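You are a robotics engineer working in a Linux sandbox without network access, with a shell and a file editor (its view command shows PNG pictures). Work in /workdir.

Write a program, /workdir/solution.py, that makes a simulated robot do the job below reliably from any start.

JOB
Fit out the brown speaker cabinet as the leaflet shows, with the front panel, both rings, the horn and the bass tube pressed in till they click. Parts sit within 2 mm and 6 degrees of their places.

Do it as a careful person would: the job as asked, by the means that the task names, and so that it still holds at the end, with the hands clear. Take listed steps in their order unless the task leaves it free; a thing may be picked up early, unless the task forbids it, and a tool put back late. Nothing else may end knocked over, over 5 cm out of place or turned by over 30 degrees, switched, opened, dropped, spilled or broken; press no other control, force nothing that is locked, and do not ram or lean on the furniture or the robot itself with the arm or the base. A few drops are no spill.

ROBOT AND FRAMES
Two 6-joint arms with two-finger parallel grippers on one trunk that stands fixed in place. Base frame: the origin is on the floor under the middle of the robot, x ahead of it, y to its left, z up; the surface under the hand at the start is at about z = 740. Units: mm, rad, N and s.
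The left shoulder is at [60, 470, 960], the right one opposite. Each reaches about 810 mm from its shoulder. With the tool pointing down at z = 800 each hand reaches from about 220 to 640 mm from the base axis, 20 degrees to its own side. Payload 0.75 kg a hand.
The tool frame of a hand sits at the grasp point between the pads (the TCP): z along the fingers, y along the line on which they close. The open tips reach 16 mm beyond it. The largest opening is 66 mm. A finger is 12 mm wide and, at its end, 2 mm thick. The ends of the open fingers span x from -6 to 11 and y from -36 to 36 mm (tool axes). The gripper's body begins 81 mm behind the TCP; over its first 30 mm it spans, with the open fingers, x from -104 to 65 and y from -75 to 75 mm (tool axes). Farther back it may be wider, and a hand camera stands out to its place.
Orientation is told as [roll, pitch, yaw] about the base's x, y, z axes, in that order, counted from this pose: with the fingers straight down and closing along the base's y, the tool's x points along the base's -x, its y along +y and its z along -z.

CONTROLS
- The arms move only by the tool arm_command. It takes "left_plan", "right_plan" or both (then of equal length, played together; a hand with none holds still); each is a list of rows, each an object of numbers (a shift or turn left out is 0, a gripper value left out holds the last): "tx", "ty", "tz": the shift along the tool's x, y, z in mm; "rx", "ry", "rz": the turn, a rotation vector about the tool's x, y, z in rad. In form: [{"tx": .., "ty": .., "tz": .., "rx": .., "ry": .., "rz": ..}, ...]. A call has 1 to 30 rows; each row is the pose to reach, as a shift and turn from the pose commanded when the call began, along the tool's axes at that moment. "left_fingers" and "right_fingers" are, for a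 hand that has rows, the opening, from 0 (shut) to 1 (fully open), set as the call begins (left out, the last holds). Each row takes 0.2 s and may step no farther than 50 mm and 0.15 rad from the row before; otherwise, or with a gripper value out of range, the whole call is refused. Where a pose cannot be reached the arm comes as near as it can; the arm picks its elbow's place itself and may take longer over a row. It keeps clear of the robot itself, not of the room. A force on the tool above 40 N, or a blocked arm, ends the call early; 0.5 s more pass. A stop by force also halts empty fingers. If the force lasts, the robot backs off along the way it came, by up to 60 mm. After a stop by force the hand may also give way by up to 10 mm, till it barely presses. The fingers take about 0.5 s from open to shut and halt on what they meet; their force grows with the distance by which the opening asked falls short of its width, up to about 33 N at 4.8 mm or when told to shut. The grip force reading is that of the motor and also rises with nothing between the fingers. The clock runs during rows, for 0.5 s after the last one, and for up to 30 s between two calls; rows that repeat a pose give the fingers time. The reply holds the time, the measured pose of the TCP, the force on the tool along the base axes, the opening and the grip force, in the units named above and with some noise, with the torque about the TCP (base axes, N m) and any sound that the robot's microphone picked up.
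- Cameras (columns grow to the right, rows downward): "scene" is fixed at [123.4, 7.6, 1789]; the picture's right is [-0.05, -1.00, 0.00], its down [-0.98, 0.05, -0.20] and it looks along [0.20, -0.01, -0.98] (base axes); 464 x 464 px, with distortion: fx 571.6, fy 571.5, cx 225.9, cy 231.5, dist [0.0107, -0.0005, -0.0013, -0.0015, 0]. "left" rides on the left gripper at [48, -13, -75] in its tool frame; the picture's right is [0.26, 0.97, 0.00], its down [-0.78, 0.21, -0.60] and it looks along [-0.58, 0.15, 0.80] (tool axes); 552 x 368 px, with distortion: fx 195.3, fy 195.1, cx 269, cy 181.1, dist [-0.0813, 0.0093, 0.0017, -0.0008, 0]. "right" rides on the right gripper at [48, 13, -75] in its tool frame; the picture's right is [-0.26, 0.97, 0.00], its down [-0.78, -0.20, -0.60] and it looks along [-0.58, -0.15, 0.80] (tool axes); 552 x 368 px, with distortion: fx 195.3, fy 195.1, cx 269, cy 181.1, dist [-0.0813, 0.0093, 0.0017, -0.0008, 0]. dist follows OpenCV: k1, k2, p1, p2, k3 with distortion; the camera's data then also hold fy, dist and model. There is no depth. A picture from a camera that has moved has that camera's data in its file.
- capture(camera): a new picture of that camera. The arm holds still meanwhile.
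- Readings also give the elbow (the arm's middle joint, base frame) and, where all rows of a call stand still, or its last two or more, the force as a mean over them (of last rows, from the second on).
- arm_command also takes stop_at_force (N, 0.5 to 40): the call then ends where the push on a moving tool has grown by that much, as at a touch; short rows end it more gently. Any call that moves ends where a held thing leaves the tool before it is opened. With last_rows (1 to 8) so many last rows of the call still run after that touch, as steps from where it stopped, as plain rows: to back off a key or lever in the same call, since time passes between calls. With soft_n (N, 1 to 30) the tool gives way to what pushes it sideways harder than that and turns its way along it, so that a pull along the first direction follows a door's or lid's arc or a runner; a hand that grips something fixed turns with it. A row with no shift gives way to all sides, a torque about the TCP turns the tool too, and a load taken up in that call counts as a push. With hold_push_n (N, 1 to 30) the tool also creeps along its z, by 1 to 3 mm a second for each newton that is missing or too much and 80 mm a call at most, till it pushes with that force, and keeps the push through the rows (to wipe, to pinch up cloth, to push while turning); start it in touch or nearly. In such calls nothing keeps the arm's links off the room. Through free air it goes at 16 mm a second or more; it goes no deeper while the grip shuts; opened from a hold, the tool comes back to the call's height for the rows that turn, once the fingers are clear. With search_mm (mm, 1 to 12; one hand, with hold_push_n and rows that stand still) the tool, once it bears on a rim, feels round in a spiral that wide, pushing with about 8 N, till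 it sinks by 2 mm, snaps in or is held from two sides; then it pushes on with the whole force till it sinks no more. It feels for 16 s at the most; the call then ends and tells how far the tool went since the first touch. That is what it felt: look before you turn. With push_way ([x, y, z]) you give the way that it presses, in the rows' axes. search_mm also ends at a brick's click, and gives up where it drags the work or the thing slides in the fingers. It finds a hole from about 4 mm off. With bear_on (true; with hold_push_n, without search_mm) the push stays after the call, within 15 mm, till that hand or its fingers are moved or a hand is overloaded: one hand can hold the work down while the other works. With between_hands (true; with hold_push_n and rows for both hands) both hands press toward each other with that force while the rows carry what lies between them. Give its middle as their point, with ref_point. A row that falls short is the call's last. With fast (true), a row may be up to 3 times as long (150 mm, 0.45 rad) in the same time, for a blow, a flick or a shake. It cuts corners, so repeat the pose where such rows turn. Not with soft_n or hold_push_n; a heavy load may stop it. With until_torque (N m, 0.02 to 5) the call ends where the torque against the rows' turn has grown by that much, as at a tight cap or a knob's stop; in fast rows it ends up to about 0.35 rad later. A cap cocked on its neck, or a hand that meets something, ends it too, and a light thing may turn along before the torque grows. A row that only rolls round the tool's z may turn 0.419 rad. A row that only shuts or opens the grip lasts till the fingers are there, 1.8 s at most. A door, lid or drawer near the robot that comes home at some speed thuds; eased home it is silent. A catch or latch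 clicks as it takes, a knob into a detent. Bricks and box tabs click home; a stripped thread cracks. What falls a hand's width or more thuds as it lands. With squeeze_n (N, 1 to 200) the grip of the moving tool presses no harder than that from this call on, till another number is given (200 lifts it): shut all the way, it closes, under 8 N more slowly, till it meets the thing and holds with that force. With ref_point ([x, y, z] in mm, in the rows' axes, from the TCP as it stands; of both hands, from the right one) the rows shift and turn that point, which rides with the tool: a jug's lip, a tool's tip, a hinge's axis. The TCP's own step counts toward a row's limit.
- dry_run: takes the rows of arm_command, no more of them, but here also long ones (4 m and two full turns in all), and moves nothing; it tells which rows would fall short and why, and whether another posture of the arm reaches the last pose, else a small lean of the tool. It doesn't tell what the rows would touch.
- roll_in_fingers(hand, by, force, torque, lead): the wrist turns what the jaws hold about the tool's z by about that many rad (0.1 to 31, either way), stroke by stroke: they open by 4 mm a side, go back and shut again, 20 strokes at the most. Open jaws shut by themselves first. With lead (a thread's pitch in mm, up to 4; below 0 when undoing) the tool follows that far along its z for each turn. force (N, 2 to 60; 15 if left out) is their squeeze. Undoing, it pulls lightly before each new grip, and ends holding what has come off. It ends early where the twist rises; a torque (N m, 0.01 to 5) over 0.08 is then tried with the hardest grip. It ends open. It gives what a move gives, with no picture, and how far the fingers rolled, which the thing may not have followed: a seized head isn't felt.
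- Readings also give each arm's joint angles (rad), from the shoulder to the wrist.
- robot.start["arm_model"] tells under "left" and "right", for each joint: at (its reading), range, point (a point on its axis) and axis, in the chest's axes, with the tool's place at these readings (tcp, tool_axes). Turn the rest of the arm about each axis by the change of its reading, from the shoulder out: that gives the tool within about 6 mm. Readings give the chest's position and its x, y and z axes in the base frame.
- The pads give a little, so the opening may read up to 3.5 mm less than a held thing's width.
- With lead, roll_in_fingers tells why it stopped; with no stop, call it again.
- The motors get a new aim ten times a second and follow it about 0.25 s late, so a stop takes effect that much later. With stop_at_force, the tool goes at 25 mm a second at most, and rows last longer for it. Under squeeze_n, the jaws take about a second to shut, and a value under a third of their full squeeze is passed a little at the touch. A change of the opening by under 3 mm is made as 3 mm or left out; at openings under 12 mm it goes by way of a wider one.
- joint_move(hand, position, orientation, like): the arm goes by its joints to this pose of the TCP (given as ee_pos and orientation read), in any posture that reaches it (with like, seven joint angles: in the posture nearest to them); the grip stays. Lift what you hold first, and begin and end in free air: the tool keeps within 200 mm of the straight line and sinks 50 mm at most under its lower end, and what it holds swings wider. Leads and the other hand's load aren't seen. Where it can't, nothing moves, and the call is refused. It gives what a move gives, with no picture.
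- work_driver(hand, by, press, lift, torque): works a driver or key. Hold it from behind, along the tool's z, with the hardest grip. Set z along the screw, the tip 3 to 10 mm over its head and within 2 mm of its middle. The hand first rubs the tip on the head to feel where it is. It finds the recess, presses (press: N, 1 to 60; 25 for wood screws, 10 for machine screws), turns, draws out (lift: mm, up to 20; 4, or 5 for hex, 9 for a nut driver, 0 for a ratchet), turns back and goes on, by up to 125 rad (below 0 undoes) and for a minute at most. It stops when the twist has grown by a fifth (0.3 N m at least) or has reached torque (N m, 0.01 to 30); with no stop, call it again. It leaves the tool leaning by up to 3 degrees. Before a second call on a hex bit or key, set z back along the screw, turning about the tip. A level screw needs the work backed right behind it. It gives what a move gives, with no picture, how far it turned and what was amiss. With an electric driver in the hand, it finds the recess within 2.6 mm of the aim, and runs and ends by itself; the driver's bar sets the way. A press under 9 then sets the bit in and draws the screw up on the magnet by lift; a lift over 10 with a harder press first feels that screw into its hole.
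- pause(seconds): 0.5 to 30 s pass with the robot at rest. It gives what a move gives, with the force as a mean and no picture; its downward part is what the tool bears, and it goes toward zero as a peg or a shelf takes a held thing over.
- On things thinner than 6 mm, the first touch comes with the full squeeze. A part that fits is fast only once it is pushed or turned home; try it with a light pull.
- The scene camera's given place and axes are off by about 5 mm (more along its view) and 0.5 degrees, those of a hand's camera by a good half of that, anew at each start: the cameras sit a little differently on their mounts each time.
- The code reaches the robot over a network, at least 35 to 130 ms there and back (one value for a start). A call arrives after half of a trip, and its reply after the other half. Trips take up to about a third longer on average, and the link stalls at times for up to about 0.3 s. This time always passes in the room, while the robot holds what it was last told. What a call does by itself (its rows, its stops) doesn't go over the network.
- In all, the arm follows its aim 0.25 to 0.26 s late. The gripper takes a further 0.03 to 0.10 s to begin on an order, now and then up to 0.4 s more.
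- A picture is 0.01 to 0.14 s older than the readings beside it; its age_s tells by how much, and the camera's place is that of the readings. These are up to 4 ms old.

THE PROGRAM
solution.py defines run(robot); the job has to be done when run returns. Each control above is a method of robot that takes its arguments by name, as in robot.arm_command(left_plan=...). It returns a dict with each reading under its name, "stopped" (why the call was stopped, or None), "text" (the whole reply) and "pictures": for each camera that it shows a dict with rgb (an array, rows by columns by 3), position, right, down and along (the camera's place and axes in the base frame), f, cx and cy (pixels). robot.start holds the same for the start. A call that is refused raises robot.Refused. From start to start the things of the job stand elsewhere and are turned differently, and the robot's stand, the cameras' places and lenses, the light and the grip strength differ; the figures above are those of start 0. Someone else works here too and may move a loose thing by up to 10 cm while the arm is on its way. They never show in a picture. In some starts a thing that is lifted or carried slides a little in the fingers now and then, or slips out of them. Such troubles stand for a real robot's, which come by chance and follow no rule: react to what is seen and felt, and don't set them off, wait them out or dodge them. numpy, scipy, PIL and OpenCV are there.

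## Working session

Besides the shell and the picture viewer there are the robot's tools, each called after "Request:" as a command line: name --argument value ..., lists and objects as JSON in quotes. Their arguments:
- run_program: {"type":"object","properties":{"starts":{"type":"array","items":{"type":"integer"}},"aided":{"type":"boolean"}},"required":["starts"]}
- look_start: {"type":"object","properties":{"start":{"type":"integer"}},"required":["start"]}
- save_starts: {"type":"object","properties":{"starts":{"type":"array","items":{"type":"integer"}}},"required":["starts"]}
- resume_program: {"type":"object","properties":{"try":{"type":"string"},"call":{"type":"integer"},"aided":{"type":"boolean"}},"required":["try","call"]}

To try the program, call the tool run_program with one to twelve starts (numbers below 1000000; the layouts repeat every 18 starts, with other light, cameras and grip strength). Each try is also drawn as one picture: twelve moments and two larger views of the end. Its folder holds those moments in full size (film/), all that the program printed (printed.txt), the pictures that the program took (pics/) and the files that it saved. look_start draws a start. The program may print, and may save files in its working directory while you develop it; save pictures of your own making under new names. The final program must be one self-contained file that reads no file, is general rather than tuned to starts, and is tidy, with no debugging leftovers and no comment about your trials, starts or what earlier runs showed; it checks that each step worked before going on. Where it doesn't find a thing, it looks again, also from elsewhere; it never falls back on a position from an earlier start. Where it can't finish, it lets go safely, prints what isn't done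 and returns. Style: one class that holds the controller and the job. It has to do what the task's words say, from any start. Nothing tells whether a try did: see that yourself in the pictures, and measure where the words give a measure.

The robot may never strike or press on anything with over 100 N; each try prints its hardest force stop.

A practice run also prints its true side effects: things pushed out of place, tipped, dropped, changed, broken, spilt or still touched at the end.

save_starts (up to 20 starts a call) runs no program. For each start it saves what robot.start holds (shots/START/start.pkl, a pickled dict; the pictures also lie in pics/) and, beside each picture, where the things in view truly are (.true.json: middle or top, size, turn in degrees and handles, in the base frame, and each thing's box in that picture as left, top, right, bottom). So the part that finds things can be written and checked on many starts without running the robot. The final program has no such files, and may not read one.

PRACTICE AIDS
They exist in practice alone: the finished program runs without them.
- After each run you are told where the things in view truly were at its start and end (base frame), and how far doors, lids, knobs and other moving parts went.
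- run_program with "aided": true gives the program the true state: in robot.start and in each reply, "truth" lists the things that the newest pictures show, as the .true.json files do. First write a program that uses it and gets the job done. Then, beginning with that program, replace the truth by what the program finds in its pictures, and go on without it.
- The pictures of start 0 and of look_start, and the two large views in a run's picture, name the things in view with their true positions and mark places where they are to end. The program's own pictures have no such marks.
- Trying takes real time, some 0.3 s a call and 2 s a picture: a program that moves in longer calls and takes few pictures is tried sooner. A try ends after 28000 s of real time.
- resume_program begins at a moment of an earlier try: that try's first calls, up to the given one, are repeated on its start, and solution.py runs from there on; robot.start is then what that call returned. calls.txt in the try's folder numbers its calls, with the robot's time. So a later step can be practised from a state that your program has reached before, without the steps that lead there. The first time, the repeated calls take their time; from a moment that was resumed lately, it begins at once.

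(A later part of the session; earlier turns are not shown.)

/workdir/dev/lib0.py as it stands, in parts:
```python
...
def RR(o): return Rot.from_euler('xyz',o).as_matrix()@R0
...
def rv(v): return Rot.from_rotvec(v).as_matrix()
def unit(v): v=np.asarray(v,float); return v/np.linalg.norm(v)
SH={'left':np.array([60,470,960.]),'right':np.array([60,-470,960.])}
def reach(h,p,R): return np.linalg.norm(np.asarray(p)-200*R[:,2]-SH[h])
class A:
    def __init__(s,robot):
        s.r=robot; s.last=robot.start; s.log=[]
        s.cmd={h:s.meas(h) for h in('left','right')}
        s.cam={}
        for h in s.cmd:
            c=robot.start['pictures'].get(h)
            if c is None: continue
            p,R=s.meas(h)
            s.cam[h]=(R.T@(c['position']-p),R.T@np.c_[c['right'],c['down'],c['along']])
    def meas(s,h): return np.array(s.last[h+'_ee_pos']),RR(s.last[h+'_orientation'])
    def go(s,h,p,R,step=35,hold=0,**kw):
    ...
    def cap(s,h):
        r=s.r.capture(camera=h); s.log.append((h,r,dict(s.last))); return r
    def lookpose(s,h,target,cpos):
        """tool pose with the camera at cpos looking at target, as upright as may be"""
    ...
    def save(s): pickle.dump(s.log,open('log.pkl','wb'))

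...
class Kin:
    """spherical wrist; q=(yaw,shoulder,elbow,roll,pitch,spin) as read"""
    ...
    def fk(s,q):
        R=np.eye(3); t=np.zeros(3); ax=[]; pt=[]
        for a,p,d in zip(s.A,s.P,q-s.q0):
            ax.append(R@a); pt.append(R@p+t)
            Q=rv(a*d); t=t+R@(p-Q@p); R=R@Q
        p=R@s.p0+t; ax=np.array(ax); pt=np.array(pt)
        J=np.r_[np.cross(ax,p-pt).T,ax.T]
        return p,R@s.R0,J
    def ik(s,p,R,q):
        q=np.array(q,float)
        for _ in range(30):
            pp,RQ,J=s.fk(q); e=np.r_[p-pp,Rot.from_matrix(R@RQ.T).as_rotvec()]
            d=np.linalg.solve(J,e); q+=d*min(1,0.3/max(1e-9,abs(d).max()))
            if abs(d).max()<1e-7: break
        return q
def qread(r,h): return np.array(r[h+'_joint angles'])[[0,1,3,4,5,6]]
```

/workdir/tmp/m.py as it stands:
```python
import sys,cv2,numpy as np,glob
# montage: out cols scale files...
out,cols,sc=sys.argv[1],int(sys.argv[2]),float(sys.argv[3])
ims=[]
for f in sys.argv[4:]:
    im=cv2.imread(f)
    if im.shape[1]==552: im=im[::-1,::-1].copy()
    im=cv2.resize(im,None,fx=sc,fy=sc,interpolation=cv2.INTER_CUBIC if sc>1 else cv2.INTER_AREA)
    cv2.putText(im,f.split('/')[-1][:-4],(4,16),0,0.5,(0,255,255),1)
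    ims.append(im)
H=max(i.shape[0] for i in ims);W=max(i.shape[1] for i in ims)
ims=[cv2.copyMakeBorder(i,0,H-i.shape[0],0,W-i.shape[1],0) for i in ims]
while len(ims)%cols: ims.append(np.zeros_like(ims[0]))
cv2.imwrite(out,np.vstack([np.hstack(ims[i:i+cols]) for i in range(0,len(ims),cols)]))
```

```bash
cd /workdir; grep -E "^ *[0-9.]+ right \[ 270" runs/005_start1/printed.txt | cut -c1-200; cat > tmp/dyn.py <<'E'
import sys; sys.path.insert(0,'/workdir/dev')
from lib0 import *
st,L=pickle.load(open('runs/005_start1/dyn.pkl','rb'))
k=Kin(st,'right')
for tag,h,cmd,r in L:
    if h!='right' or tag in('x',): continue
    q=qread(r,h); qc=k.ik(*cmd,q); qm=k.ik(np.array(r[h+'_ee_pos']),RR(r[h+'_orientation']),q)
    J=k.fk(q)[2]; w=np.r_[np.array(r[h+'_ft_force'])/1000,r[h+'_ft_torque']]
    print(tag,np.round((qc-q)*1000).astype(int),'q',np.round(q*1000).astype(int),'tau',np.round(-J.T@w,2), np.abs(qm-q).max().round(4))
E
python3 tmp/dyn.py | head -110
```

```text
 131.9 right [ 270. -340.  780.] err [4.6 2.5 4.9] [ 0.4   -1.089 -0.111] F [0.6, 0.5, 2.3] w 0.0 None 
 133.4 right [ 270. -340.  765.] err [4.5 2.3 3.5] [ 0.516 -1.089  0.005] F [1.0, 0.5, 1.5] w 0.0 None 
 134.6 right [ 270. -340.  755.] err [3.9 2.  3. ] [ 0.402 -0.974  0.118] F [0.5, 0.1, 1.9] w 0.0 None 
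 135.7 right [ 270. -340.  745.] err [ 3.9  0.5 12.6] [ 0.513 -0.918 -0.282] F [-0.1, -1.0, -0.2] w 0.0 stopped in row 3 (right hand): the force on the tool passed its limit at 46 N (the readings are 
 137.0 right [ 270. -340.  735.] err [ 5.   1.1 22.4] [ 0.199 -1.372  2.236] F [-1.4, 0.0, 4.5] w 0.0 stopped in row 3 (right hand): the force on the tool passed its limit at 62 N (the readings are fr
 138.1 right [ 270. -340.  720.] err [ 5.   1.1 37.4] [ 0.574 -1.203  0.121] F [0.1, -0.2, 4.1] w 0.0 stopped in row 3 (right hand): the force on the tool passed its limit at 50 N (the readings are fr
 139.2 right [ 270. -340.  705.] err [ 5.1  1.1 52.4] [ 0.804 -1.202  0.18 ] F [1.1, -1.1, 4.1] w 0.0 stopped in row 3 (right hand): the force on the tool passed its limit at 48 N (the readings are fr
 140.3 right [ 270. -340.  690.] err [ 5.1  1.1 67.4] [ 0.979 -1.199  0.526] F [0.9, -1.0, 4.0] w 0.0 stopped in row 3 (right hand): the force on the tool passed its limit at 48 N (the readings are fr
 141.5 right [ 270. -340.  670.] err [ 5.2  1.1 87.4] [ 1.209 -1.198  0.528] F [1.0, -0.6, 5.0] w 0.0 stopped in row 3 (right hand): the force on the tool passed its limit at 49 N (the readings are fr
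 142.6 right [ 270. -340.  650.] err [  5.2   1.1 107.4] [ 1.381 -1.081  0.643] F [1.2, -0.4, 3.9] w 0.0 stopped in row 3 (right hand): the force on the tool passed its limit at 48 N (the readings are
 143.7 right [ 270. -340.  700.] err [ 5.3  1.2 57.4] [ 1.498 -1.193  0.818] F [0.2, -0.7, 2.7] w 0.0 stopped in row 3 (right hand): the force on the tool passed its limit at 52 N (the readings are fr
 144.9 right [ 270. -340.  750.] err [5.5 0.7 7.3] [ 0.689 -1.317  0.122] F [-4.4, -2.4, 28.6] w 0.0 None ['stops so far: 8, the hardest at 62 N']
 146.9 right [ 270. -340.  800.] err [-2.6 -3.6 -4.4] [-0.516  0.516  0.002] F [-0.8, -0.4, -3.1] w 0.0 None ['stops so far: 8, the hardest at 62 N']
 148.6 right [ 270. -340.  900.] err [-5.7 -3.  -5.8] [-0.686  0.804 -0.282] F [0.1, 0.4, -1.8] w 65.7 None ['stops so far: 8, the hardest at 62 N']
home [  6   9  10   2 -10   7] q [ 695  298 1695   -2 1140  693] tau [-0.08  0.41  0.53 -0.02  0.14  0.04] 0.0017
j0 [ 4  7  5  7 -6  5] q [ 777  300 1700   -7 1136  695] tau [0.01 0.77 0.63 0.06 0.12 0.05] 0.0007
j0 [-2  7  5  7 -4  5] q [ 763  300 1700   -7 1134  695] tau [-0.06  0.45  0.57  0.03  0.18  0.05] 0.0007
j0 [-5  7  5  7 -4  4] q [ 756  300 1700   -7 1134  696] tau [ 0.01  0.11 -0.09  0.03 -0.17  0.03] 0.0017
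j0 [-4  5  5  5 -4  4] q [ 745  302 1700   -5 1134  696] tau [-0.1   0.36 -0.09  0.04 -0.25  0.03] 0.0014
j0 [-7  5  3  7  3  0] q [ 738  302 1702   -7 1127  700] tau [-0.45  0.67  0.99 -0.16  0.36  0.05] 0.0024
j0 [-7  5  3  7  1  0] q [ 728  302 1702   -7 1129  700] tau [-0.41  0.   -0.18 -0.14 -0.09  0.04] 0.0015
j0 [-4  3  3  5 -1  0] q [ 705  304 1702   -5 1131  700] tau [ 0.12 -0.21 -0.39  0.07 -0.17  0.  ] 0.0012
j0 [-6  3  5  7  1  0] q [ 627  304 1700   -7 1129  700] tau [0.36 0.22 0.27 0.15 0.07 0.03] 0.0012
j0 [ 3  3  5  5 -1 -2] q [ 658  304 1700   -5 1131  702] tau [ 0.05  0.37  0.21  0.04 -0.05  0.04] 0.0017
j0 [ 6  2  5  3 -4 -2] q [ 675  305 1700   -3 1134  702] tau [ 0.32 -0.16 -0.66  0.12 -0.42 -0.02] 0.0018
j0 [ 5  2  5  5 -3 -2] q [ 696  305 1700   -5 1133  702] tau [ 0.1   0.15 -0.76  0.05 -0.6   0.01] 0.0012
j1 [ 3  8  3  3 -1 -2] q [ 698  379 1702   -3 1131  702] tau [ 0.01  0.43  0.03 -0.   -0.17 -0.01] 0.0013
j1 [  5 -13   3   3  -1  -2] q [ 696  380 1702   -3 1131  702] tau [-0.23  0.24  0.6  -0.15  0.29 -0.04] 0.0019
j1 [  5 -17   3   3   3  -2] q [ 696  374 1702   -3 1127  702] tau [0.07 0.04 1.27 0.11 0.83 0.03] 0.0025
j1 [  5 -14   3   3   4   0] q [ 696  361 1702   -3 1126  700] tau [-0.28 -0.18  1.11 -0.1   0.83 -0.  ] 0.0008
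j1 [  5 -19   3   7   1  -3] q [ 696  356 1702   -7 1129  703] tau [-0.07 -0.66  0.27 -0.03  0.51  0.04] 0.0016
j1 [  5 -19   3   7  -4  -3] q [ 696  346 1702   -7 1134  703] tau [ 0.11 -0.79  0.06 -0.01  0.42 -0.06] 0.0017
j1 [  3 -12   3   7   3  -3] q [ 698  319 1702   -7 1127  703] tau [ 0.24 -0.06  1.17  0.05  0.81 -0.07] 0.0015
j1 [  5 -14   3   3  -1  -2] q [ 696  241 1702   -3 1131  702] tau [ 0.19 -0.27  0.84  0.03  0.7  -0.03] 0.0013
j1 [ 3 12  0  5  6 -3] q [ 698  255 1705   -5 1124  703] tau [ 0.32  0.63  0.19  0.11 -0.16 -0.05] 0.0024
j1 [ 3  8  0  5 -3 -3] q [ 698  279 1705   -5 1133  703] tau [ 0.1   0.21 -0.33 -0.02 -0.3  -0.04] 0.0009
j1 [ 3 10  0  5  1 -3] q [ 698  297 1705   -5 1129  703] tau [ 0.25  0.99  0.19  0.16 -0.36  0.04] 0.0018
j2 [ 3  9  5  5  4 -3] q [ 698  298 1780   -5 1126  703] tau [0.33 0.52 0.58 0.13 0.14 0.  ] 0.0017
j2 [  3   9 -19   5   6  -3] q [ 698  298 1784   -5 1124  703] tau [ 0.35 -0.63 -1.38  0.19 -0.66  0.02] 0.0025
j2 [  3   9 -11   5   1  -3] q [ 698  298 1766   -5 1129  703] tau [ 0.08 -0.43 -1.28  0.07 -0.69  0.04] 0.0013
j2 [  3   7 -13   5   1  -3] q [ 698  300 1758   -5 1129  703] tau [-0.01 -0.05 -1.2  -0.09 -0.8  -0.05] 0.0019
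j2 [  3   5 -10   5   1  -3] q [ 698  302 1745   -5 1129  703] tau [ 0.13 -0.17 -0.97  0.07 -0.63 -0.  ] 0.0006
j2 [ 3  5 -8  5  1 -3] q [ 698  302 1733   -5 1129  703] tau [-0.22 -0.51 -1.47 -0.1  -0.79  0.01] 0.0013
j2 [ 3  5 -9  5  1 -2] q [ 698  302 1714   -5 1129  702] tau [-0.19 -0.18 -0.92 -0.04 -0.53  0.03] 0.0012
j2 [  3   5 -14   7   1  -3] q [ 698  302 1639   -7 1129  703] tau [ 0.25 -0.36 -1.14  0.11 -0.62  0.07] 0.0008
j2 [ 3  5  3  3  3 -3] q [ 698  302 1662   -3 1127  703] tau [0.16 0.38 0.89 0.09 0.43 0.  ] 0.002
j2 [3 5 6 3 3 0] q [ 698  302 1679   -3 1127  700] tau [-0.26  0.28  0.68 -0.15  0.33 -0.05] 0.0019
j2 [ 1  5 10  5 -4  0] q [ 700  302 1695   -5 1134  700] tau [ 0.25  0.45  0.68  0.08  0.26 -0.  ] 0.0014
j3 [ 1  5  7 10 -4 -2] q [ 700  302 1698   70 1134  702] tau [ 0.05  0.38  0.33  0.02  0.05 -0.  ] 0.001
j3 [ 1  5  7 -1 -1  0] q [ 700  302 1698   61 1131  700] tau [-0.12  0.31  0.4  -0.11  0.09 -0.05] 0.0024
j3 [1 5 5 1 1 0] q [ 700  302 1700   49 1129  700] tau [ 0.15  0.47  0.57  0.02  0.15 -0.03] 0.0016
j3 [1 5 3 0 3 0] q [ 700  302 1702   40 1127  700] tau [-0.39  0.51  0.77 -0.24  0.27 -0.04] 0.0013
j3 [1 3 3 0 3 0] q [ 700  304 1702   30 1127  700] tau [-0.09  0.21 -0.34 -0.15 -0.32 -0.07] 0.0011
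j3 [ 1  3  2 -1  1  0] q [ 700  304 1703   21 1129  700] tau [-0.16 -0.17 -0.45 -0.15 -0.18 -0.07] 0.0014
j3 [1 3 2 2 1 0] q [ 700  304 1703   -2 1129  700] tau [ 0.1   0.24  0.35  0.01  0.09 -0.01] 0.0015
j3 [ 1  3  2  0 -3  0] q [ 700  304 1703  -80 1133  700] tau [ 0.21 -0.32 -0.86  0.03 -0.44 -0.  ] 0.0014
j3 [ 1  3  2 11 -3 -3] q [ 700  304 1703  -51 1133  703] tau [ 0.08  0.31 -0.14  0.08 -0.27  0.03] 0.0015
j3 [ 1  3  2 10  3 -3] q [ 700  304 1703  -30 1127  703] tau [ 0.41 -0.11 -0.06  0.18  0.01 -0.02] 0.0026
j3 [ 1  3  2  7 -1 -5] q [ 700  304 1703   -7 1131  705] tau [-0.12 -0.35 -0.82 -0.03 -0.39 -0.01] 0.0017
j4 [ 1  3  3  7  4 -5] q [ 700  304 1702   -7 1206  705] tau [ 0.12  0.26 -0.31  0.1  -0.32  0.05] 0.0018
j4 [ 1  3  3  7 -6 -5] q [ 700  304 1702   -7 1196  705] tau [-0.23 -0.2  -0.58 -0.13 -0.33 -0.03] 0.0019
j4 [ 1  3  3  5 -3 -5] q [ 700  304 1702   -5 1183  705] tau [ 0.21  0.4  -0.    0.06 -0.25 -0.01] 0.002
j4 [ 1  3  3  5 -1 -5] q [ 700  304 1702   -5 1171  705] tau [-0.13 -0.19 -0.36 -0.07 -0.18  0.01] 0.0009
j4 [ 1  3  3  5  1 -5] q [ 700  304 1702   -5 1159  705] tau [-0.12 -0.35 -0.71 -0.02 -0.33  0.03] 0.0012
j4 [ 1  2  3  5 -5 -5] q [ 700  305 1702   -5 1155  705] tau [ 0.02  0.01 -0.42  0.03 -0.32  0.03] 0.0008
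j4 [ 1  2  3  5 -3 -5] q [ 700  305 1702   -5 1133  705] tau [ 0.02  0.14 -0.12  0.04 -0.2   0.03] 0.0018
j4 [ 1  2  3  5 -4 -3] q [ 700  305 1702   -5 1054  703] tau [ 0.45  0.72  0.42  0.18 -0.05  0.02] 0.0016
j4 [ 1  2  2  5 11 -5] q [ 700  305 1703   -5 1079  705] tau [0.12 0.32 0.78 0.06 0.43 0.02] 0.0016
j4 [ 1  2  2  7  0 -5] q [ 700  305 1703   -7 1110  705] tau [-0.31  0.09 -0.23 -0.12 -0.18  0.05] 0.0014
j4 [ 1  2  2  7  1 -5] q [ 700  305 1703   -7 1129  705] tau [ 0.4  -0.57 -0.62  0.17 -0.15 -0.01] 0.0014
j5 [ 1  2  2  9 -1  2] q [ 700  305 1703   -9 1131  778] tau [-0.17 -0.29 -0.92 -0.09 -0.48  0.03] 0.0017
j5 [ 1  2  2  5  4 -6] q [ 700  305 1703   -5 1126  766] tau [ 0.02  0.17  0.56 -0.    0.27 -0.05] 0.0013
j5 [  1   2   2   5   4 -14] q [ 700  305 1703   -5 1126  764] tau [ 0.09 -0.11 -0.04 -0.02 -0.01 -0.04] 0.0022
j5 [  1   2   2   7   4 -10] q [ 700  305 1703   -7 1126  750] tau [-0.13  0.38  0.46 -0.13  0.15 -0.05] 0.0019
j5 [ 1  2  2  5 -4 -7] q [ 700  305 1703   -5 1134  737] tau [-0.11 -0.3  -0.73 -0.09 -0.36 -0.06] 0.0011
j5 [ 1  0  2  2 -3 -1] q [ 700  307 1703   -2 1133  721] tau [ 0.08 -0.03 -0.13  0.03 -0.08 -0.04] 0.001
j5 [  1   0   2   3  -3 -10] q [ 700  307 1703   -3 1133  710] tau [-0.08 -0.49 -0.91 -0.1  -0.37 -0.05] 0.0012
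j5 [  1   0   2   3  -3 -12] q [ 700  307 1703   -3 1133  632] tau [ 0.09  0.1  -0.16  0.01 -0.18 -0.03] 0.0009
j5 [ 1  0  2  5 -3  7] q [ 700  307 1703   -5 1133  653] tau [ 0.14  0.2  -0.21  0.1  -0.22  0.05] 0.0011
j5 [ 1  0  2  7 -3 -1] q [ 700  307 1703   -7 1133  681] tau [-0.05 -0.22 -0.96  0.01 -0.54  0.04] 0.0024
j5 [1 0 2 3 3 7] q [ 700  307 1703   -3 1127  693] tau [0.44 0.01 0.39 0.24 0.24 0.05] 0.0015
pause [1 0 2 5 3 4] q [ 700  307 1703   -5 1127  696] tau [ 0.11 -0.07  0.19  0.07  0.17  0.07] 0.0015
pause [-1  0  2  5  3  4] q [ 702  307 1703   -5 1127  696] tau [0.29 0.04 0.15 0.1  0.09 0.02] 0.0018
pause [-1  0  0  5  3  2] q [ 702  307 1705   -5 1127  698] tau [ 0.16  0.15 -0.05  0.08 -0.09  0.04] 0.0012
rand [  6   9   4   2   2 -15] q [ 716  386 1709 -332 1208   28] tau [ 0.05  0.3   0.72  0.07  0.32 -0.07] 0.0011
rand [  6 -14   5   5  -2   7] q [ 616  230 1866  236  798 1487] tau [0.32 0.19 1.22 0.02 0.68 0.02] 0.0023
rand [ -4   7 -11  -2   7  -9] q [ 510  445 1466  -87 1506  428] tau [-0.09 -0.4  -1.59 -0.14 -0.93 -0.04] 0.0008
rand [  9 -19  13   2  -3   6] q [ 759  367 1758 -166 1225  527] tau [-0.   -0.2   1.15  0.08  0.83  0.03] 0.0025
rand [ -7 -15  -5  11   3  -9] q [ 469  290 1684  307 1262   77] tau [ 0.03 -0.47 -0.33  0.11  0.03 -0.02] 0.0007
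rand [ 3  8  1 -3  7  7] q [ 548  278 1827  117  927  860] tau [0.22 0.56 0.58 0.07 0.13 0.02] 0.0013
rand [ -1  16 -30   4  16  -1] q [ 764  387 1494   -2 1354 1117] tau [-0.11 -0.46 -1.64 -0.04 -0.97  0.04] 0.0017
rand [ -7 -12   6  12   3 -14] q [ 515  171 1974  246  798   94] tau [-0.21  0.1   1.07 -0.19  0.53 -0.03] 0.0021
rand [ 6  7 -8 13  6  6] q [ 726  297 1682  225 1314 1513] tau [-0.33 -0.4  -1.75  0.14 -1.01  0.06] 0.0012
rand [ -9 -13   7   5  -2  -1] q [ 693   56 2107 -225  820 1703] tau [-0.25 -0.01  0.86  0.02  0.54  0.06] 0.002
rand [ -6  12 -13   4   7 -11] q [ 592  129 2066   21  813  234] tau [-0.36 -0.47 -1.71 -0.09 -0.87 -0.02] 0.0019
rand [  3   5 -13  10   7 -15] q [ 948  370 1663 -253 1220  197] tau [ 0.23 -0.32 -1.22 -0.12 -0.67 -0.05] 0.0009
rand [ -3  12 -22  17  13 -10] q [ 817  405 1555  -77 1243 -148] tau [-0.05 -0.41 -1.41 -0.11 -0.82 -0.07] 0.0016
rand [ -9  -2 -13   5   5   0] q [ 578  410 1503   -7 1257   -3] tau [-0.37 -0.53 -0.94 -0.12 -0.46  0.03] 0.002
rand [  7 -14  11  12  -4  -7] q [ 635  159 1930  286  810  -21] tau [ 0.4  -0.03  1.37  0.02  0.88 -0.02] 0.0027
rand [  5   8 -11   7   7 -10] q [ 635  836  929  127 1707 -237] tau [-0.12 -0.44 -1.45  0.04 -1.16 -0.05] 0.0017
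rand [  1 -18   8   7  -1   4] q [ 850  178 1841   23  942 1365] tau [0.4  0.05 1.35 0.17 0.86 0.03] 0.0015
rand [ -7   9 -11   7   3 -16] q [ 702  475 1482   24 1155 -164] tau [-0.01 -0.32 -1.53 -0.06 -0.96 -0.05] 0.0011
rand [ -2 -19  13   8   1   3] q [ 750  367 1639  161 1408 1644] tau [0.49 0.1  1.25 0.19 0.91 0.05] 0.0012
rand [ -7  13 -16   5   8 -10] q [ 552  511 1316  150 1602 1377] tau [-0.4  -0.13 -1.35 -0.11 -0.96 -0.03] 0.0006
rand [ 3 -8  2 -1  0  1] q [ 740  124 1885 -143 1063 1321] tau [ 0.13 -0.07  1.17  0.18  0.82  0.05] 0.0021
rand [ -5  13 -14  -2   7  -7] q [ 562  422 1604  -96 1213  490] tau [-0.25 -0.57 -1.8  -0.24 -1.   -0.05] 0.0017
rand [  4  14 -17   8  11  -4] q [ 606  520 1410   10 1401  351] tau [ 0.27 -0.6  -1.58  0.14 -0.91 -0.03] 0.0013
rand [ -6 -16   4   3   0  10] q [ 454  429 1538  225 1227 1070] tau [ 0.22 -0.17  1.33  0.01  1.04  0.06] 0.0017
rand [  4 -14  11   8  -4 -15] q [ 695  377 1724  220 1002  -72] tau [ 0.42  0.12  1.31 -0.01  0.82 -0.07] 0.0016
press [-1 11  3  8  6 -7] q [ 555  215 2494   -7  412  560] tau [0.01 0.55 0.68 0.04 0.18 0.02] 0.0021
press [-1 10  3 10  6 -8] q [ 555  257 2494   -9  372  560] tau [0.02 0.53 0.4  0.03 0.05 0.02] 0.0019
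press [ 0 -1  0  1 -2  0] q [ 548  257 2498   -2  372  553] tau [ 0.2  -0.22 -0.36  0.05 -0.17 -0.  ] 0.0021
press [ 0  0  0 -1  1  0] q [ 555  258 2496  -24  365  538] tau [-0.23  0.92 -0.01 -0.03 -0.19  0.05] 0.0009
press [ 1  1 -1 -4  0  4] q [ 548  257 2498   -2  365  548] tau [ 0.04  0.97  0.41  0.04 -0.05  0.02] 0.0037
press [ 0  0  0 -1  1  2] q [ 546  257 2498    5  361  536] tau [ 0.4   1.06  0.61  0.08  0.04 -0.02] 0.0025
press [1 0 0 0 0 1] q [ 543  257 2499   12  360  522] tau [0.31 1.01 0.55 0.12 0.03 0.02] 0.0012
press [ 0 -1 -1 -2 -1  2] q [ 541  257 2501   24  358  508] tau [0.21 1.33 0.81 0.12 0.1  0.05] 0.0023
press [ 0 -1 -1  0  2 -1] q [ 538  257 2501   33  356  496] tau [ 0.25  1.11  0.82  0.06  0.16 -0.01] 0.0016
press [ 0  1  0 -1 -2  0] q [ 538  255 2501   37  356  489] tau [ 0.14  0.59  0.18  0.1  -0.07  0.04] 0.0019
press [ 8 30 -1  3 -2  7] q [ 546  257 2498   -2  360  545] tau [-0.11  6.01  0.81 -0.02 -1.04  0.05] 0.0018
press [  6 -14 -10   4  10   1] q [ 548  105 2496   -3  555  552] tau [-0.1  -0.9  -0.88  0.06 -0.17  0.08] 0.0019
```

```bash
cd /workdir; cat > tmp/kin.py <<'E'
import sys; sys.path.insert(0,'/workdir/dev')
from lib0 import *
from scipy.optimize import least_squares
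D=[]
for i in range(18):
    s=pickle.load(open(f'shots/{i}/start.pkl','rb'))
    for h in('left','right'): D.append((h,s['arm_model'][h]))
def fk(h,q,x):
    sg=1 if h=='right' else -1
    Z,Y=np.array([0,0,1.]),np.array([0,1.,0])
    R=rv(Z*q[0]*sg)@rv(Y*q[1]); S=np.array([60,-470*sg,0.])
    E=S+R@[x[0],0,x[1]]; R=R@rv(Y*q[2]); W=E+R@[x[4],0,x[2]]
    R=R@rv(Z*q[3]*sg)@rv(Y*q[4])@rv(Z*q[5]*sg)
    return E,W,W+R@[x[5],x[6],x[3]],R
def res(x):
    o=[]
    for h,m in D:
        E,W,T,R=fk(h,np.array(m['at'])[[0,1,3,4,5,6]],x); P=np.array(m['point'])
        o+=[E-P[3],W-P[5],T-m['tcp'],100*(R.T-np.array(m['tool_axes'])).ravel()]
    return np.concatenate(o)
r=least_squares(res,[60,300,300,200,0,0,0]); print(r.x,np.abs(r.fun).max(),r.fun.std())
E
python3 tmp/kin.py
```

```text
[ 59.549 300.    300.001 199.752   0.     -0.076  -0.004] 0.10376090469758026 0.044727090732477874
```

```bash
cd /workdir; cat >> dev/lib0.py <<'E'

_Z,_Y=np.array([0,0,1.]),np.array([0,1.,0])
def Rz(t): c,s=np.cos(t),np.sin(t); return np.array([[c,-s,0],[s,c,0],[0,0,1.]])
def Ry(t): c,s=np.cos(t),np.sin(t); return np.array([[c,0,s],[0,1,0],[-s,0,c]])
def fk(h,q):
    sg=1 if h=='right' else -1; S=SH[h]
    R1=Rz(q[0]*sg); R2=R1@Ry(q[1]); E=S+R2@[59.55,0,300]; R3=R2@Ry(q[2]); W=E+R3@[0,0,300]
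    R4=R3@Rz(q[3]*sg); R5=R4@Ry(q[4]); R=R5@Rz(q[5]*sg); p=W+R@[0,0,199.75]
    ax=np.array([_Z*sg,R1[:,1],R1[:,1],R3[:,2]*sg,R4[:,1],R[:,2]*sg]); pt=np.array([S,S,E,W,W,W])
    return p,R,np.r_[np.cross(ax,p-pt).T,ax.T]
def ik(h,p,R):
    sg=1 if h=='right' else -1
    w=p-199.75*R[:,2]-SH[h]; L1=np.hypot(300,59.55); o=np.arctan2(59.55,300); d=np.linalg.norm(w)
    b=np.arccos(np.clip((d*d-L1*L1-9e4)/(600*L1),-1,1))
    a=np.arctan2(w[1],w[0]); s=np.arctan2(np.hypot(w[0],w[1]),w[2])-np.arctan2(300*np.sin(b),L1+300*np.cos(b))
    M=(Rz(a)@Ry(s+b)).T@R
    return np.array([a*sg,s-o,b+o,sg*np.arctan2(M[1,2],M[0,2]),np.arccos(M[2,2]),sg*np.arctan2(M[2,1],-M[2,0])])
E
cat > solution.py <<'E'
import sys; sys.path.insert(0,'/workdir/dev')
from lib0 import *
def run(robot):
    a=A(robot); rng=np.random.default_rng(0)
    a.go('left',[250,400,1000],[0,0,0])
    a.go('right',[330,-400,900],[0,0,0])
    for h,p in (('right',[300,-400,900]),('left',[250,400,1000])):
        for w in (1,.75,.5,.25,0.0):
            a.go(h,p,[0,-0.2,0],hold=3,**{h+'_fingers':w}); a.cap(h)
        a.go(h,p,[0,0,0],hold=3,**{h+'_fingers':1.})
    cab=np.array([421,-96,780.])
    n=0
    while n<36:
        yaw=rng.uniform(-0.8,2.2); R=rv(np.r_[rng.uniform(-.4,.4,2),0])@RR([0,0,yaw])
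        t,C=a.cam['right']; d=rng.uniform(150,230)
        p=cab+[rng.uniform(-50,50),0,0]-d*(R@C)@unit([rng.uniform(-.1,.1),-.3,1])-R@t
        if p[2]<845 or reach('right',p,R)>590 or p[0]>480 or p[0]<280: continue
        a.go('right',p,R,hold=2); a.cap('right'); n+=1
        if n%6==0: a.cap('scene')
    a.go('right',[330,-300,950],[0,0,0])
    # the left gripper seen by the right camera
    a.go('left',[400,60,960],[0,0,0])
    R=a.lookpose('right',np.array([400,60,1010.]),np.array([400,-170,1010.]))
    a.go('right',*R)
    for yaw in (0,0.785,1.571,0,-0.785,-1.571,-2.356,-3.14):
        a.go('left',[400,60,960],[0,0,yaw],hold=2); a.cap('right')
    a.go('left',[400,60,960],[0,0,-1.571],hold=2)
    a.go('right',*a.lookpose('right',np.array([400,60,965.]),np.array([400,-100,965.])))
    for yaw in (-1.571,-0.785,0):
        if yaw>-1: a.go('right',*a.lookpose('right',np.array([400,60,965.]),np.array([400,-130,965.])))
        a.go('left',[400,60,960],[0,0,yaw],hold=2); a.cap('right')
    a.go('right',[300,-400,950],[0,0,0])
    n=0
    while n<14:
        yaw=rng.uniform(-2.0,-0.3); R=rv(np.r_[rng.uniform(-.5,.2,2),0])@RR([0,0,yaw])
        t,C=a.cam['left']; d=rng.uniform(170,230)
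        p=cab+[rng.uniform(-50,50),0,0]-d*(R@C)@unit([rng.uniform(-.1,.1),-.3,1])-R@t
        if p[2]<845 or reach('left',p,R)>590 or p[0]>480 or p[0]<280: continue
        a.go('left',p,R,hold=2); a.cap('left'); n+=1
    a.go('left',[250,400,1000],[0,0,0]); a.cap('scene')
    a.save()
E
```

```text
(no output)
```

Request:
run_program --starts '[10]'

```text
start 10: the program ran to its end; ended at 226 s after 162 calls; force stops 0; side effects: none; picture: runs/006_start10/film.png
truly, at the start (base frame, mm): brown speaker cabinet middle [421.0, -96.0, 771.0], turned -82.0 degrees; green crossover board middle [340.0, 191.0, 751.0], turned 58.0 degrees; foam block middle [330.0, 112.0, 758.0], turned 158.0 degrees; cabinet brace middle [420.0, 134.0, 768.0], turned -109.0 degrees; cabinet brace middle [466.0, 118.0, 768.0], turned -109.0 degrees; woofer middle [622.0, -360.0, 756.0], turned 114.0 degrees; woofer middle [393.0, -287.0, 756.0], turned -110.0 degrees; tweeter middle [388.0, -360.0, 752.0], turned -69.0 degrees; grey front panel middle [401.0, -203.0, 748.0], turned -93.0 degrees; silver trim ring middle [299.0, 35.0, 745.0], turned -102.0 degrees; silver trim ring middle [389.0, 33.0, 745.0], turned -69.0 degrees; red tweeter horn middle [475.0, 47.0, 747.0], turned -75.0 degrees; black bass tube middle [291.0, 265.0, 754.0], turned -30.0 degrees; brace stand middle [443.0, 126.0, 748.0], turned -109.0 degrees; black heat sink middle [375.0, 295.0, 758.0], turned -82.0 degrees; speaker leaflet middle [631.0, -70.0, 887.0], turned -90.0 degrees
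truly, at the end (base frame, mm): brown speaker cabinet middle [421.0, -96.0, 771.0], turned -82.0 degrees; green crossover board middle [340.0, 191.0, 751.0], turned 58.0 degrees; foam block middle [330.0, 112.0, 758.0], turned 158.0 degrees; cabinet brace middle [420.0, 134.0, 768.0], turned -109.0 degrees; cabinet brace middle [466.0, 118.0, 768.0], turned -109.0 degrees; woofer middle [622.0, -360.0, 756.0], turned 114.0 degrees; woofer middle [393.0, -287.0, 756.0], turned -110.0 degrees; tweeter middle [388.0, -360.0, 752.0], turned -69.0 degrees; grey front panel middle [401.0, -203.0, 748.0], turned -93.0 degrees; silver trim ring middle [299.0, 35.0, 745.0], turned -102.0 degrees; silver trim ring middle [389.0, 33.0, 745.0], turned -69.0 degrees; red tweeter horn middle [475.0, 47.0, 747.0], turned -75.0 degrees; black bass tube middle [291.0, 265.0, 754.0], turned -30.0 degrees; blue capacitor middle [305.0, 410.0, 756.0], turned -140.0 degrees; orange scrap tray middle [445.0, -450.0, 751.0], turned -90.0 degrees; red fuse middle [310.0, 345.0, 756.0], turned -90.0 degrees
29 -0.367] F [-2.6, -6.8, 1.8] w 66.1 None 
 177.5 left [400.  60. 960.] err [3.8 4.4 0.1] [0.688 0.001 0.229] F [-1.5, 4.9, -2.1] w 65.8 None 
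 178.4 right [399.566 -40.34  960.446] err [ 1.434  0.34  -8.546] [-0.669  0.373  0.105] F [5.1, 2.4, -1.6] w 66.1 None 
 180.7 left [400.  60. 960.] err [ 1.6  0.6 -0.2] [ 0.203  0.04  -0.401] F [-0.7, 0.9, 0.4] w 65.8 None 
 181.6 right [399.566 -40.34  960.446] err [ 1.434 -0.66  -7.246] [-0.508  0.437 -0.066] F [2.2, 2.5, -1.7] w 66.1 None 
 183.9 left [400.  60. 960.] err [ 1.6  1.4 -1.3] [ 0.287  0.114 -0.115] F [-1.6, 2.4, -0.7] w 65.8 None 
 188.0 right [ 300. -400.  950.] err [1.8 4.5 0.1] [ 1.033 -0.396  0.577] F [2.3, -0.1, -0.1] w 66.1 None 
 190.9 left [394.881 -51.362 853.595] err [ 5.819 -0.838  6.005] [-0.335 -0.592  0.333] F [0.8, -1.2, 1.6] w 65.8 None 
 193.0 left [361.053 -68.667 892.936] err [ 0.647  1.967 -0.736] [ 0.429 -0.289  0.583] F [-3.5, 7.9, 0.3] w 65.8 None 
 195.4 left [349.197 -93.322 879.627] err [ 3.303  2.322 -0.127] [ 0.721 -0.408  0.033] F [-0.6, 4.9, 1.1] w 65.8 None 
 197.1 left [349.815 -47.736 879.565] err [  1.085   1.036 -10.965] [ 1.316 -0.038  0.082] F [2.2, -5.9, -2.5] w 65.8 None 
 199.1 left [365.306 -76.447 861.622] err [-1.106  0.747  0.378] [ 0.439 -0.23  -0.302] F [-1.9, 4.8, 0.6] w 65.8 None 
 201.0 left [313.35  -83.666 881.248] err [ 0.95   3.966 -0.748] [ 0.261 -0.073  0.275] F [-3.6, 7.2, 0.0] w 65.8 None 
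 204.0 left [415.159 -32.404 902.277] err [-1.159  0.204  0.823] [ 0.353 -0.223  0.073] F [-1.5, 1.3, -0.2] w 65.8 None 
 206.4 left [424.483 -61.007 860.246] err [2.217 3.007 0.554] [ 0.488 -0.104 -0.013] F [-1.6, 3.5, 0.7] w 65.8 None 
 208.5 left [349.225 -58.288 872.863] err [  1.675   0.388 -10.963] [ 1.244  0.022 -0.105] F [3.0, -5.4, -1.3] w 65.8 None 
 211.5 left [349.587  -6.061 881.094] err [-2.487 -1.339 -6.994] [ 1.012  0.09  -0.248] F [2.7, -4.7, -0.7] w 65.8 None 
 215.0 left [390.914 -44.999 886.609] err [2.886 4.899 0.691] [ 0.556 -0.2    0.05 ] F [-2.8, 6.1, -0.1] w 65.8 None 
 217.2 left [389.347 -49.819 889.439] err [-3.847 -0.281  0.961] [ 0.508 -0.083 -0.039] F [-5.0, 7.7, -0.7] w 65.8 None 
 220.1 left [397.182 -44.64  896.906] err [  3.018   1.74  -12.106] [1.159 0.428 0.726] F [3.1, -5.8, -0.6] w 65.8 None 
 221.9 left [415.405 -14.736 879.844] err [-0.805 -0.564 -8.844] [ 0.979  0.318 -0.188] F [4.6, -5.2, -0.8] w 65.8 None 
 225.8 left [ 250.  400. 1000.] err [ 1.4 -3.7  1.5] [-0.692 -0.625 -0.806] F [1.7, -1.5, 1.1] w 65.8 None
```

```bash
cd /workdir/runs/006_start10/pics; L=($(ls *_right.png)); echo ${#L[@]}; echo ${L[@]:42:11}; python3 ../../../tmp/m.py ../../../tmp/a.png 3 1 ${L[@]:42:11} 000_scene.png
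```

```text
53
127_right.png 129_right.png 131_right.png 134_right.png 136_right.png 138_right.png 140_right.png 143_right.png 147_right.png 151_right.png 154_right.png
```

View /workdir/tmp/a.png

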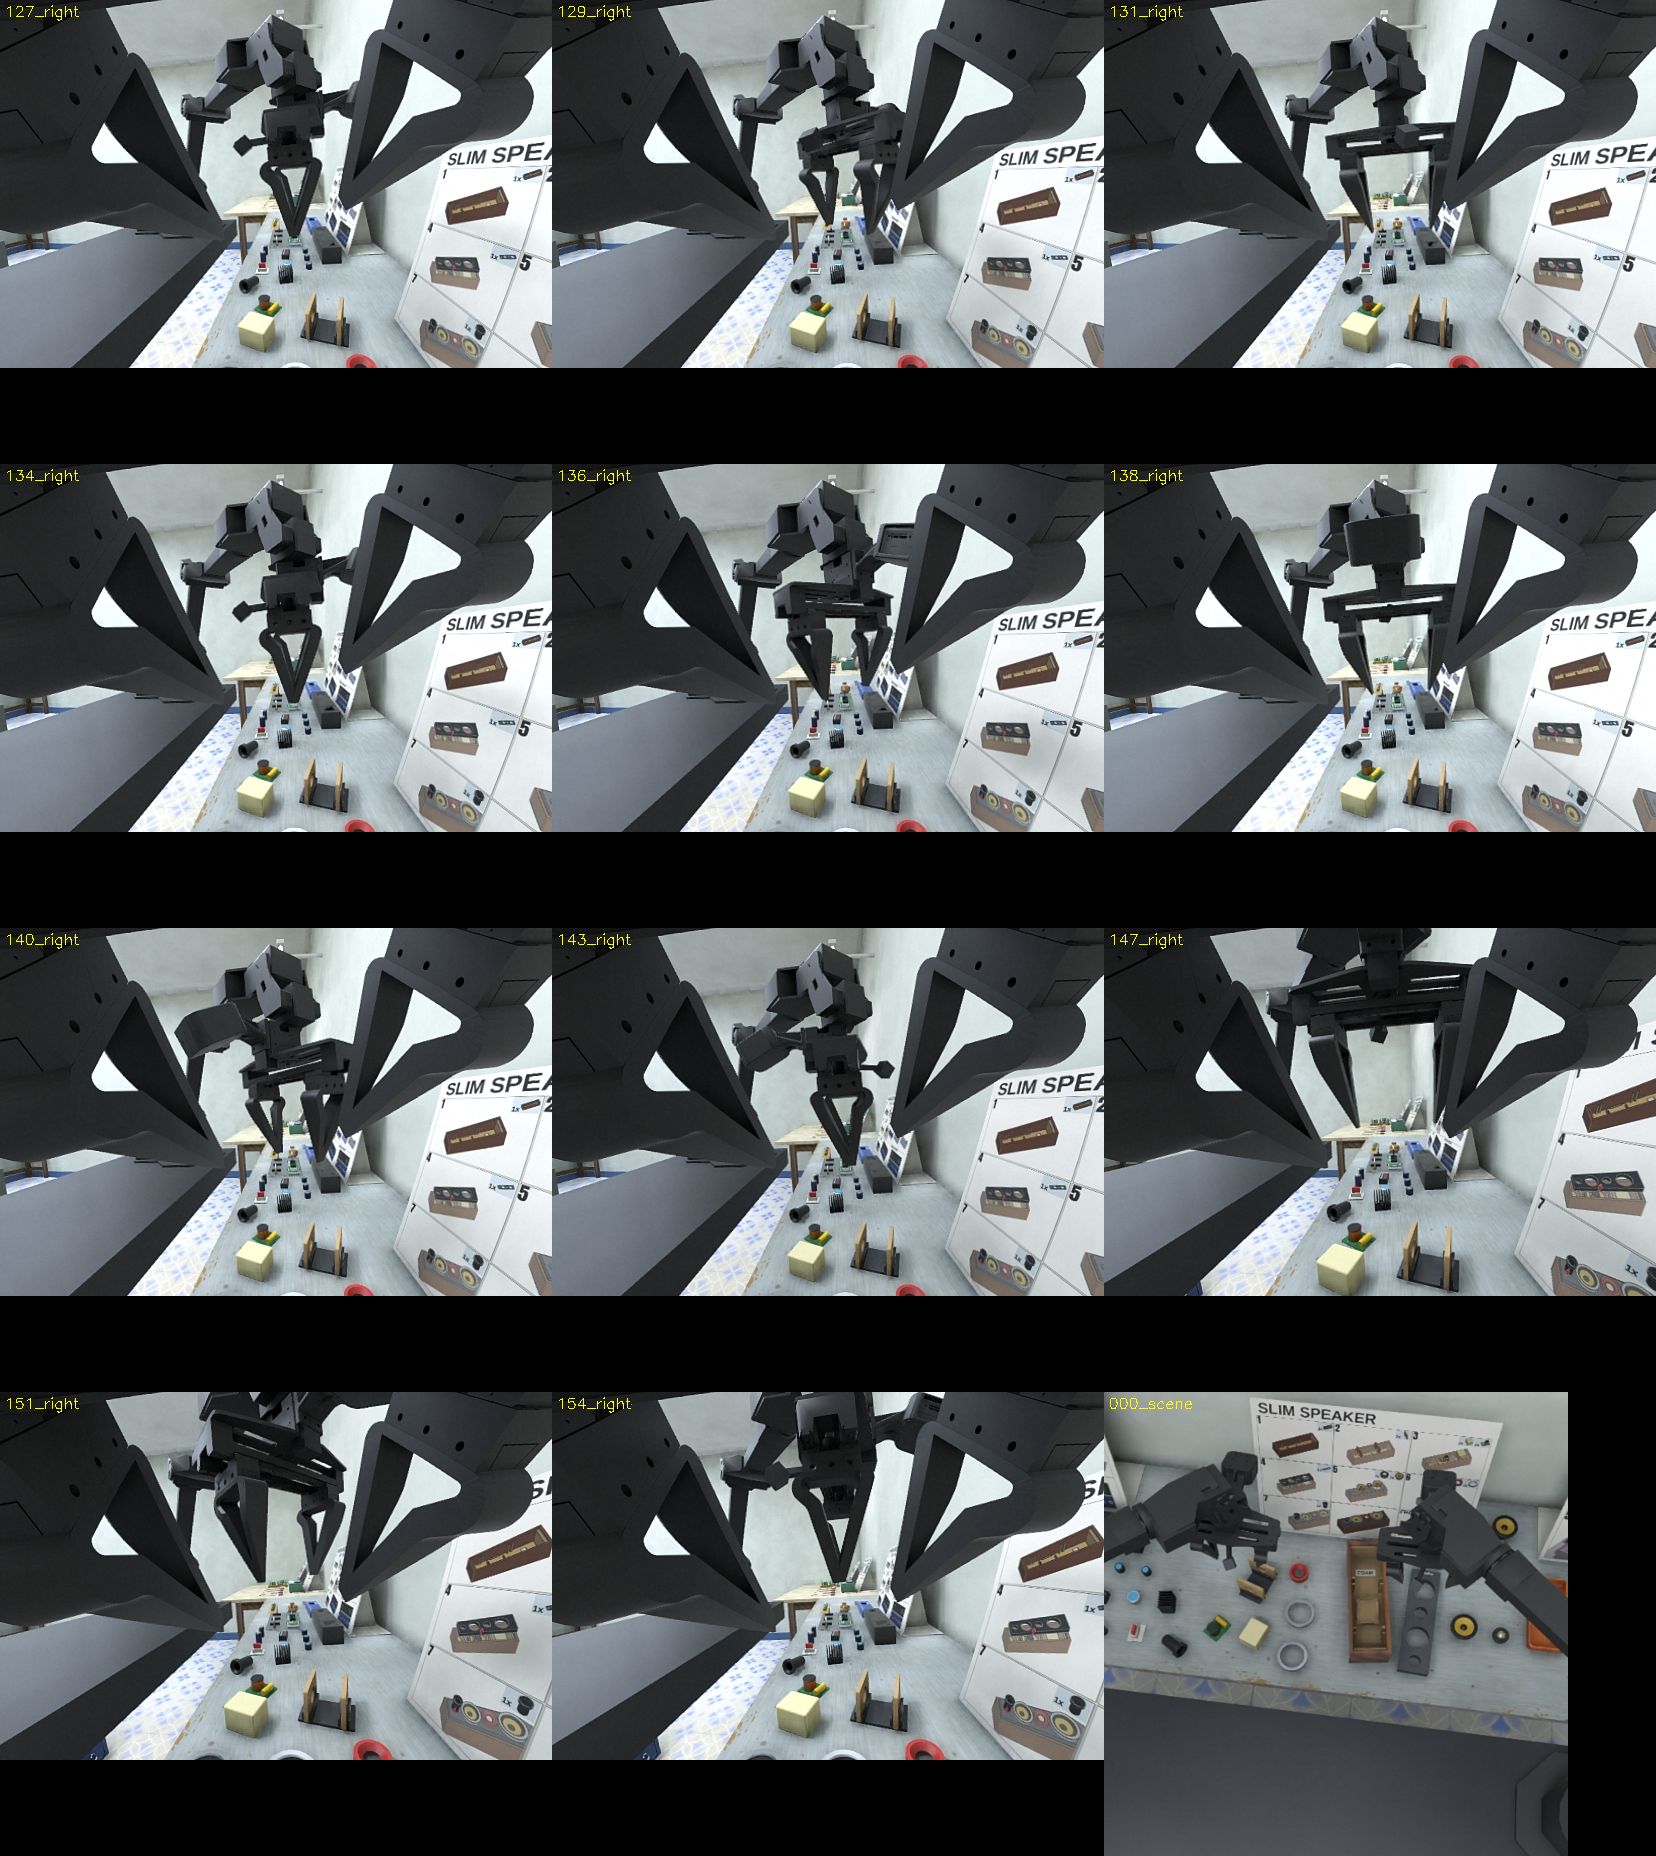

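```bash
cd /workdir; cat > dev/vis0.py <<'E'
import cv2, numpy as np, pickle
from lib0 import *
def campose(c): return np.array(c['position'],float),Rot.from_matrix(np.c_[c['right'],c['down'],c['along']]).as_matrix()
def projc(c,P):
    z=np.maximum(P[...,2],1e-3); x=P[...,0]/z; y=P[...,1]/z; k1,k2,p1,p2,k3=c['dist']; r2=np.minimum(x*x+y*y,6); d=1+r2*(k1+r2*(k2+r2*k3))
    return np.stack([c['f']*(x*d+2*p1*x*y+p2*(r2+2*x*x))+c['cx'],c['fy']*(y*d+p1*(r2+2*y*y)+2*p2*x*y)+c['cy']],-1)
def proj(c,P,pose=None):
    p,R=pose or campose(c); return projc(c,(P-p)@R)
def rect(c,o,u,v,ur,vr,sc,pose=None,grid=10,gamma=1):
    U,V=np.meshgrid(np.arange(ur[0],ur[1],1/sc),np.arange(vr[0],vr[1],1/sc))
    m=proj(c,o+U[...,None]*u+V[...,None]*v,pose).astype(np.float32)
    im=cv2.remap(c['rgb'][:,:,::-1].copy(),m[...,0],m[...,1],cv2.INTER_CUBIC)
    if gamma!=1: im=(255*(im/255.)**gamma).astype(np.uint8)
    if grid:
        ov=im.copy()
        for g in range(int(np.ceil(ur[0]/grid))*grid,int(ur[1]),grid):
            x=int(round((g-ur[0])*sc)); cv2.line(ov,(x,0),(x,im.shape[0]),(0,255,255) if g else (0,0,255),1); cv2.putText(im,str(g),(x+1,10),0,.33,(0,0,255),1); cv2.putText(ov,str(g),(x+1,10),0,.33,(0,0,255),1)
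        for g in range(int(np.ceil(vr[0]/grid))*grid,int(vr[1]),grid):
            y=int(round((g-vr[0])*sc)); cv2.line(ov,(0,y),(im.shape[1],y),(0,255,255) if g else (0,0,255),1); cv2.putText(im,str(g),(0,y-1),0,.33,(0,0,255),1); cv2.putText(ov,str(g),(0,y-1),0,.33,(0,0,255),1)
        im=cv2.addWeighted(im,.75,ov,.25,0)
    return im
def load(run):
    L=pickle.load(open(f'/workdir/runs/{run}/log.pkl','rb'))
    return [(h,r['pictures'][h],last) for h,r,last in L]
E
cat > tmp/g.py <<'E'
import sys; sys.path.insert(0,'/workdir/dev')
from vis0 import *
L=[x for x in load('006_start10') if x[0]=='right'][41:]
ims=[]
X,Y,Z=np.eye(3)
for i,ax,off in ((7,0,0),(5,1,0),(10,0,-33),(8,1,0)):
    h,c,last=L[i]; p=np.array(last['left_ee_pos']);R=RR(last['left_orientation'])
    big=i<8
    ims.append(rect(c,p+R[:,1]*off,R[:,ax],R[:,2],(-130,130) if big else (-65,65),(-240,30) if big else (-105,30),3 if big else 6,gamma=.55))
cv2.imwrite('tmp/a.png',np.vstack([np.hstack(ims[:2]),np.hstack(ims[2:])]))
E
python3 tmp/g.py
```

```text
(no output)
```

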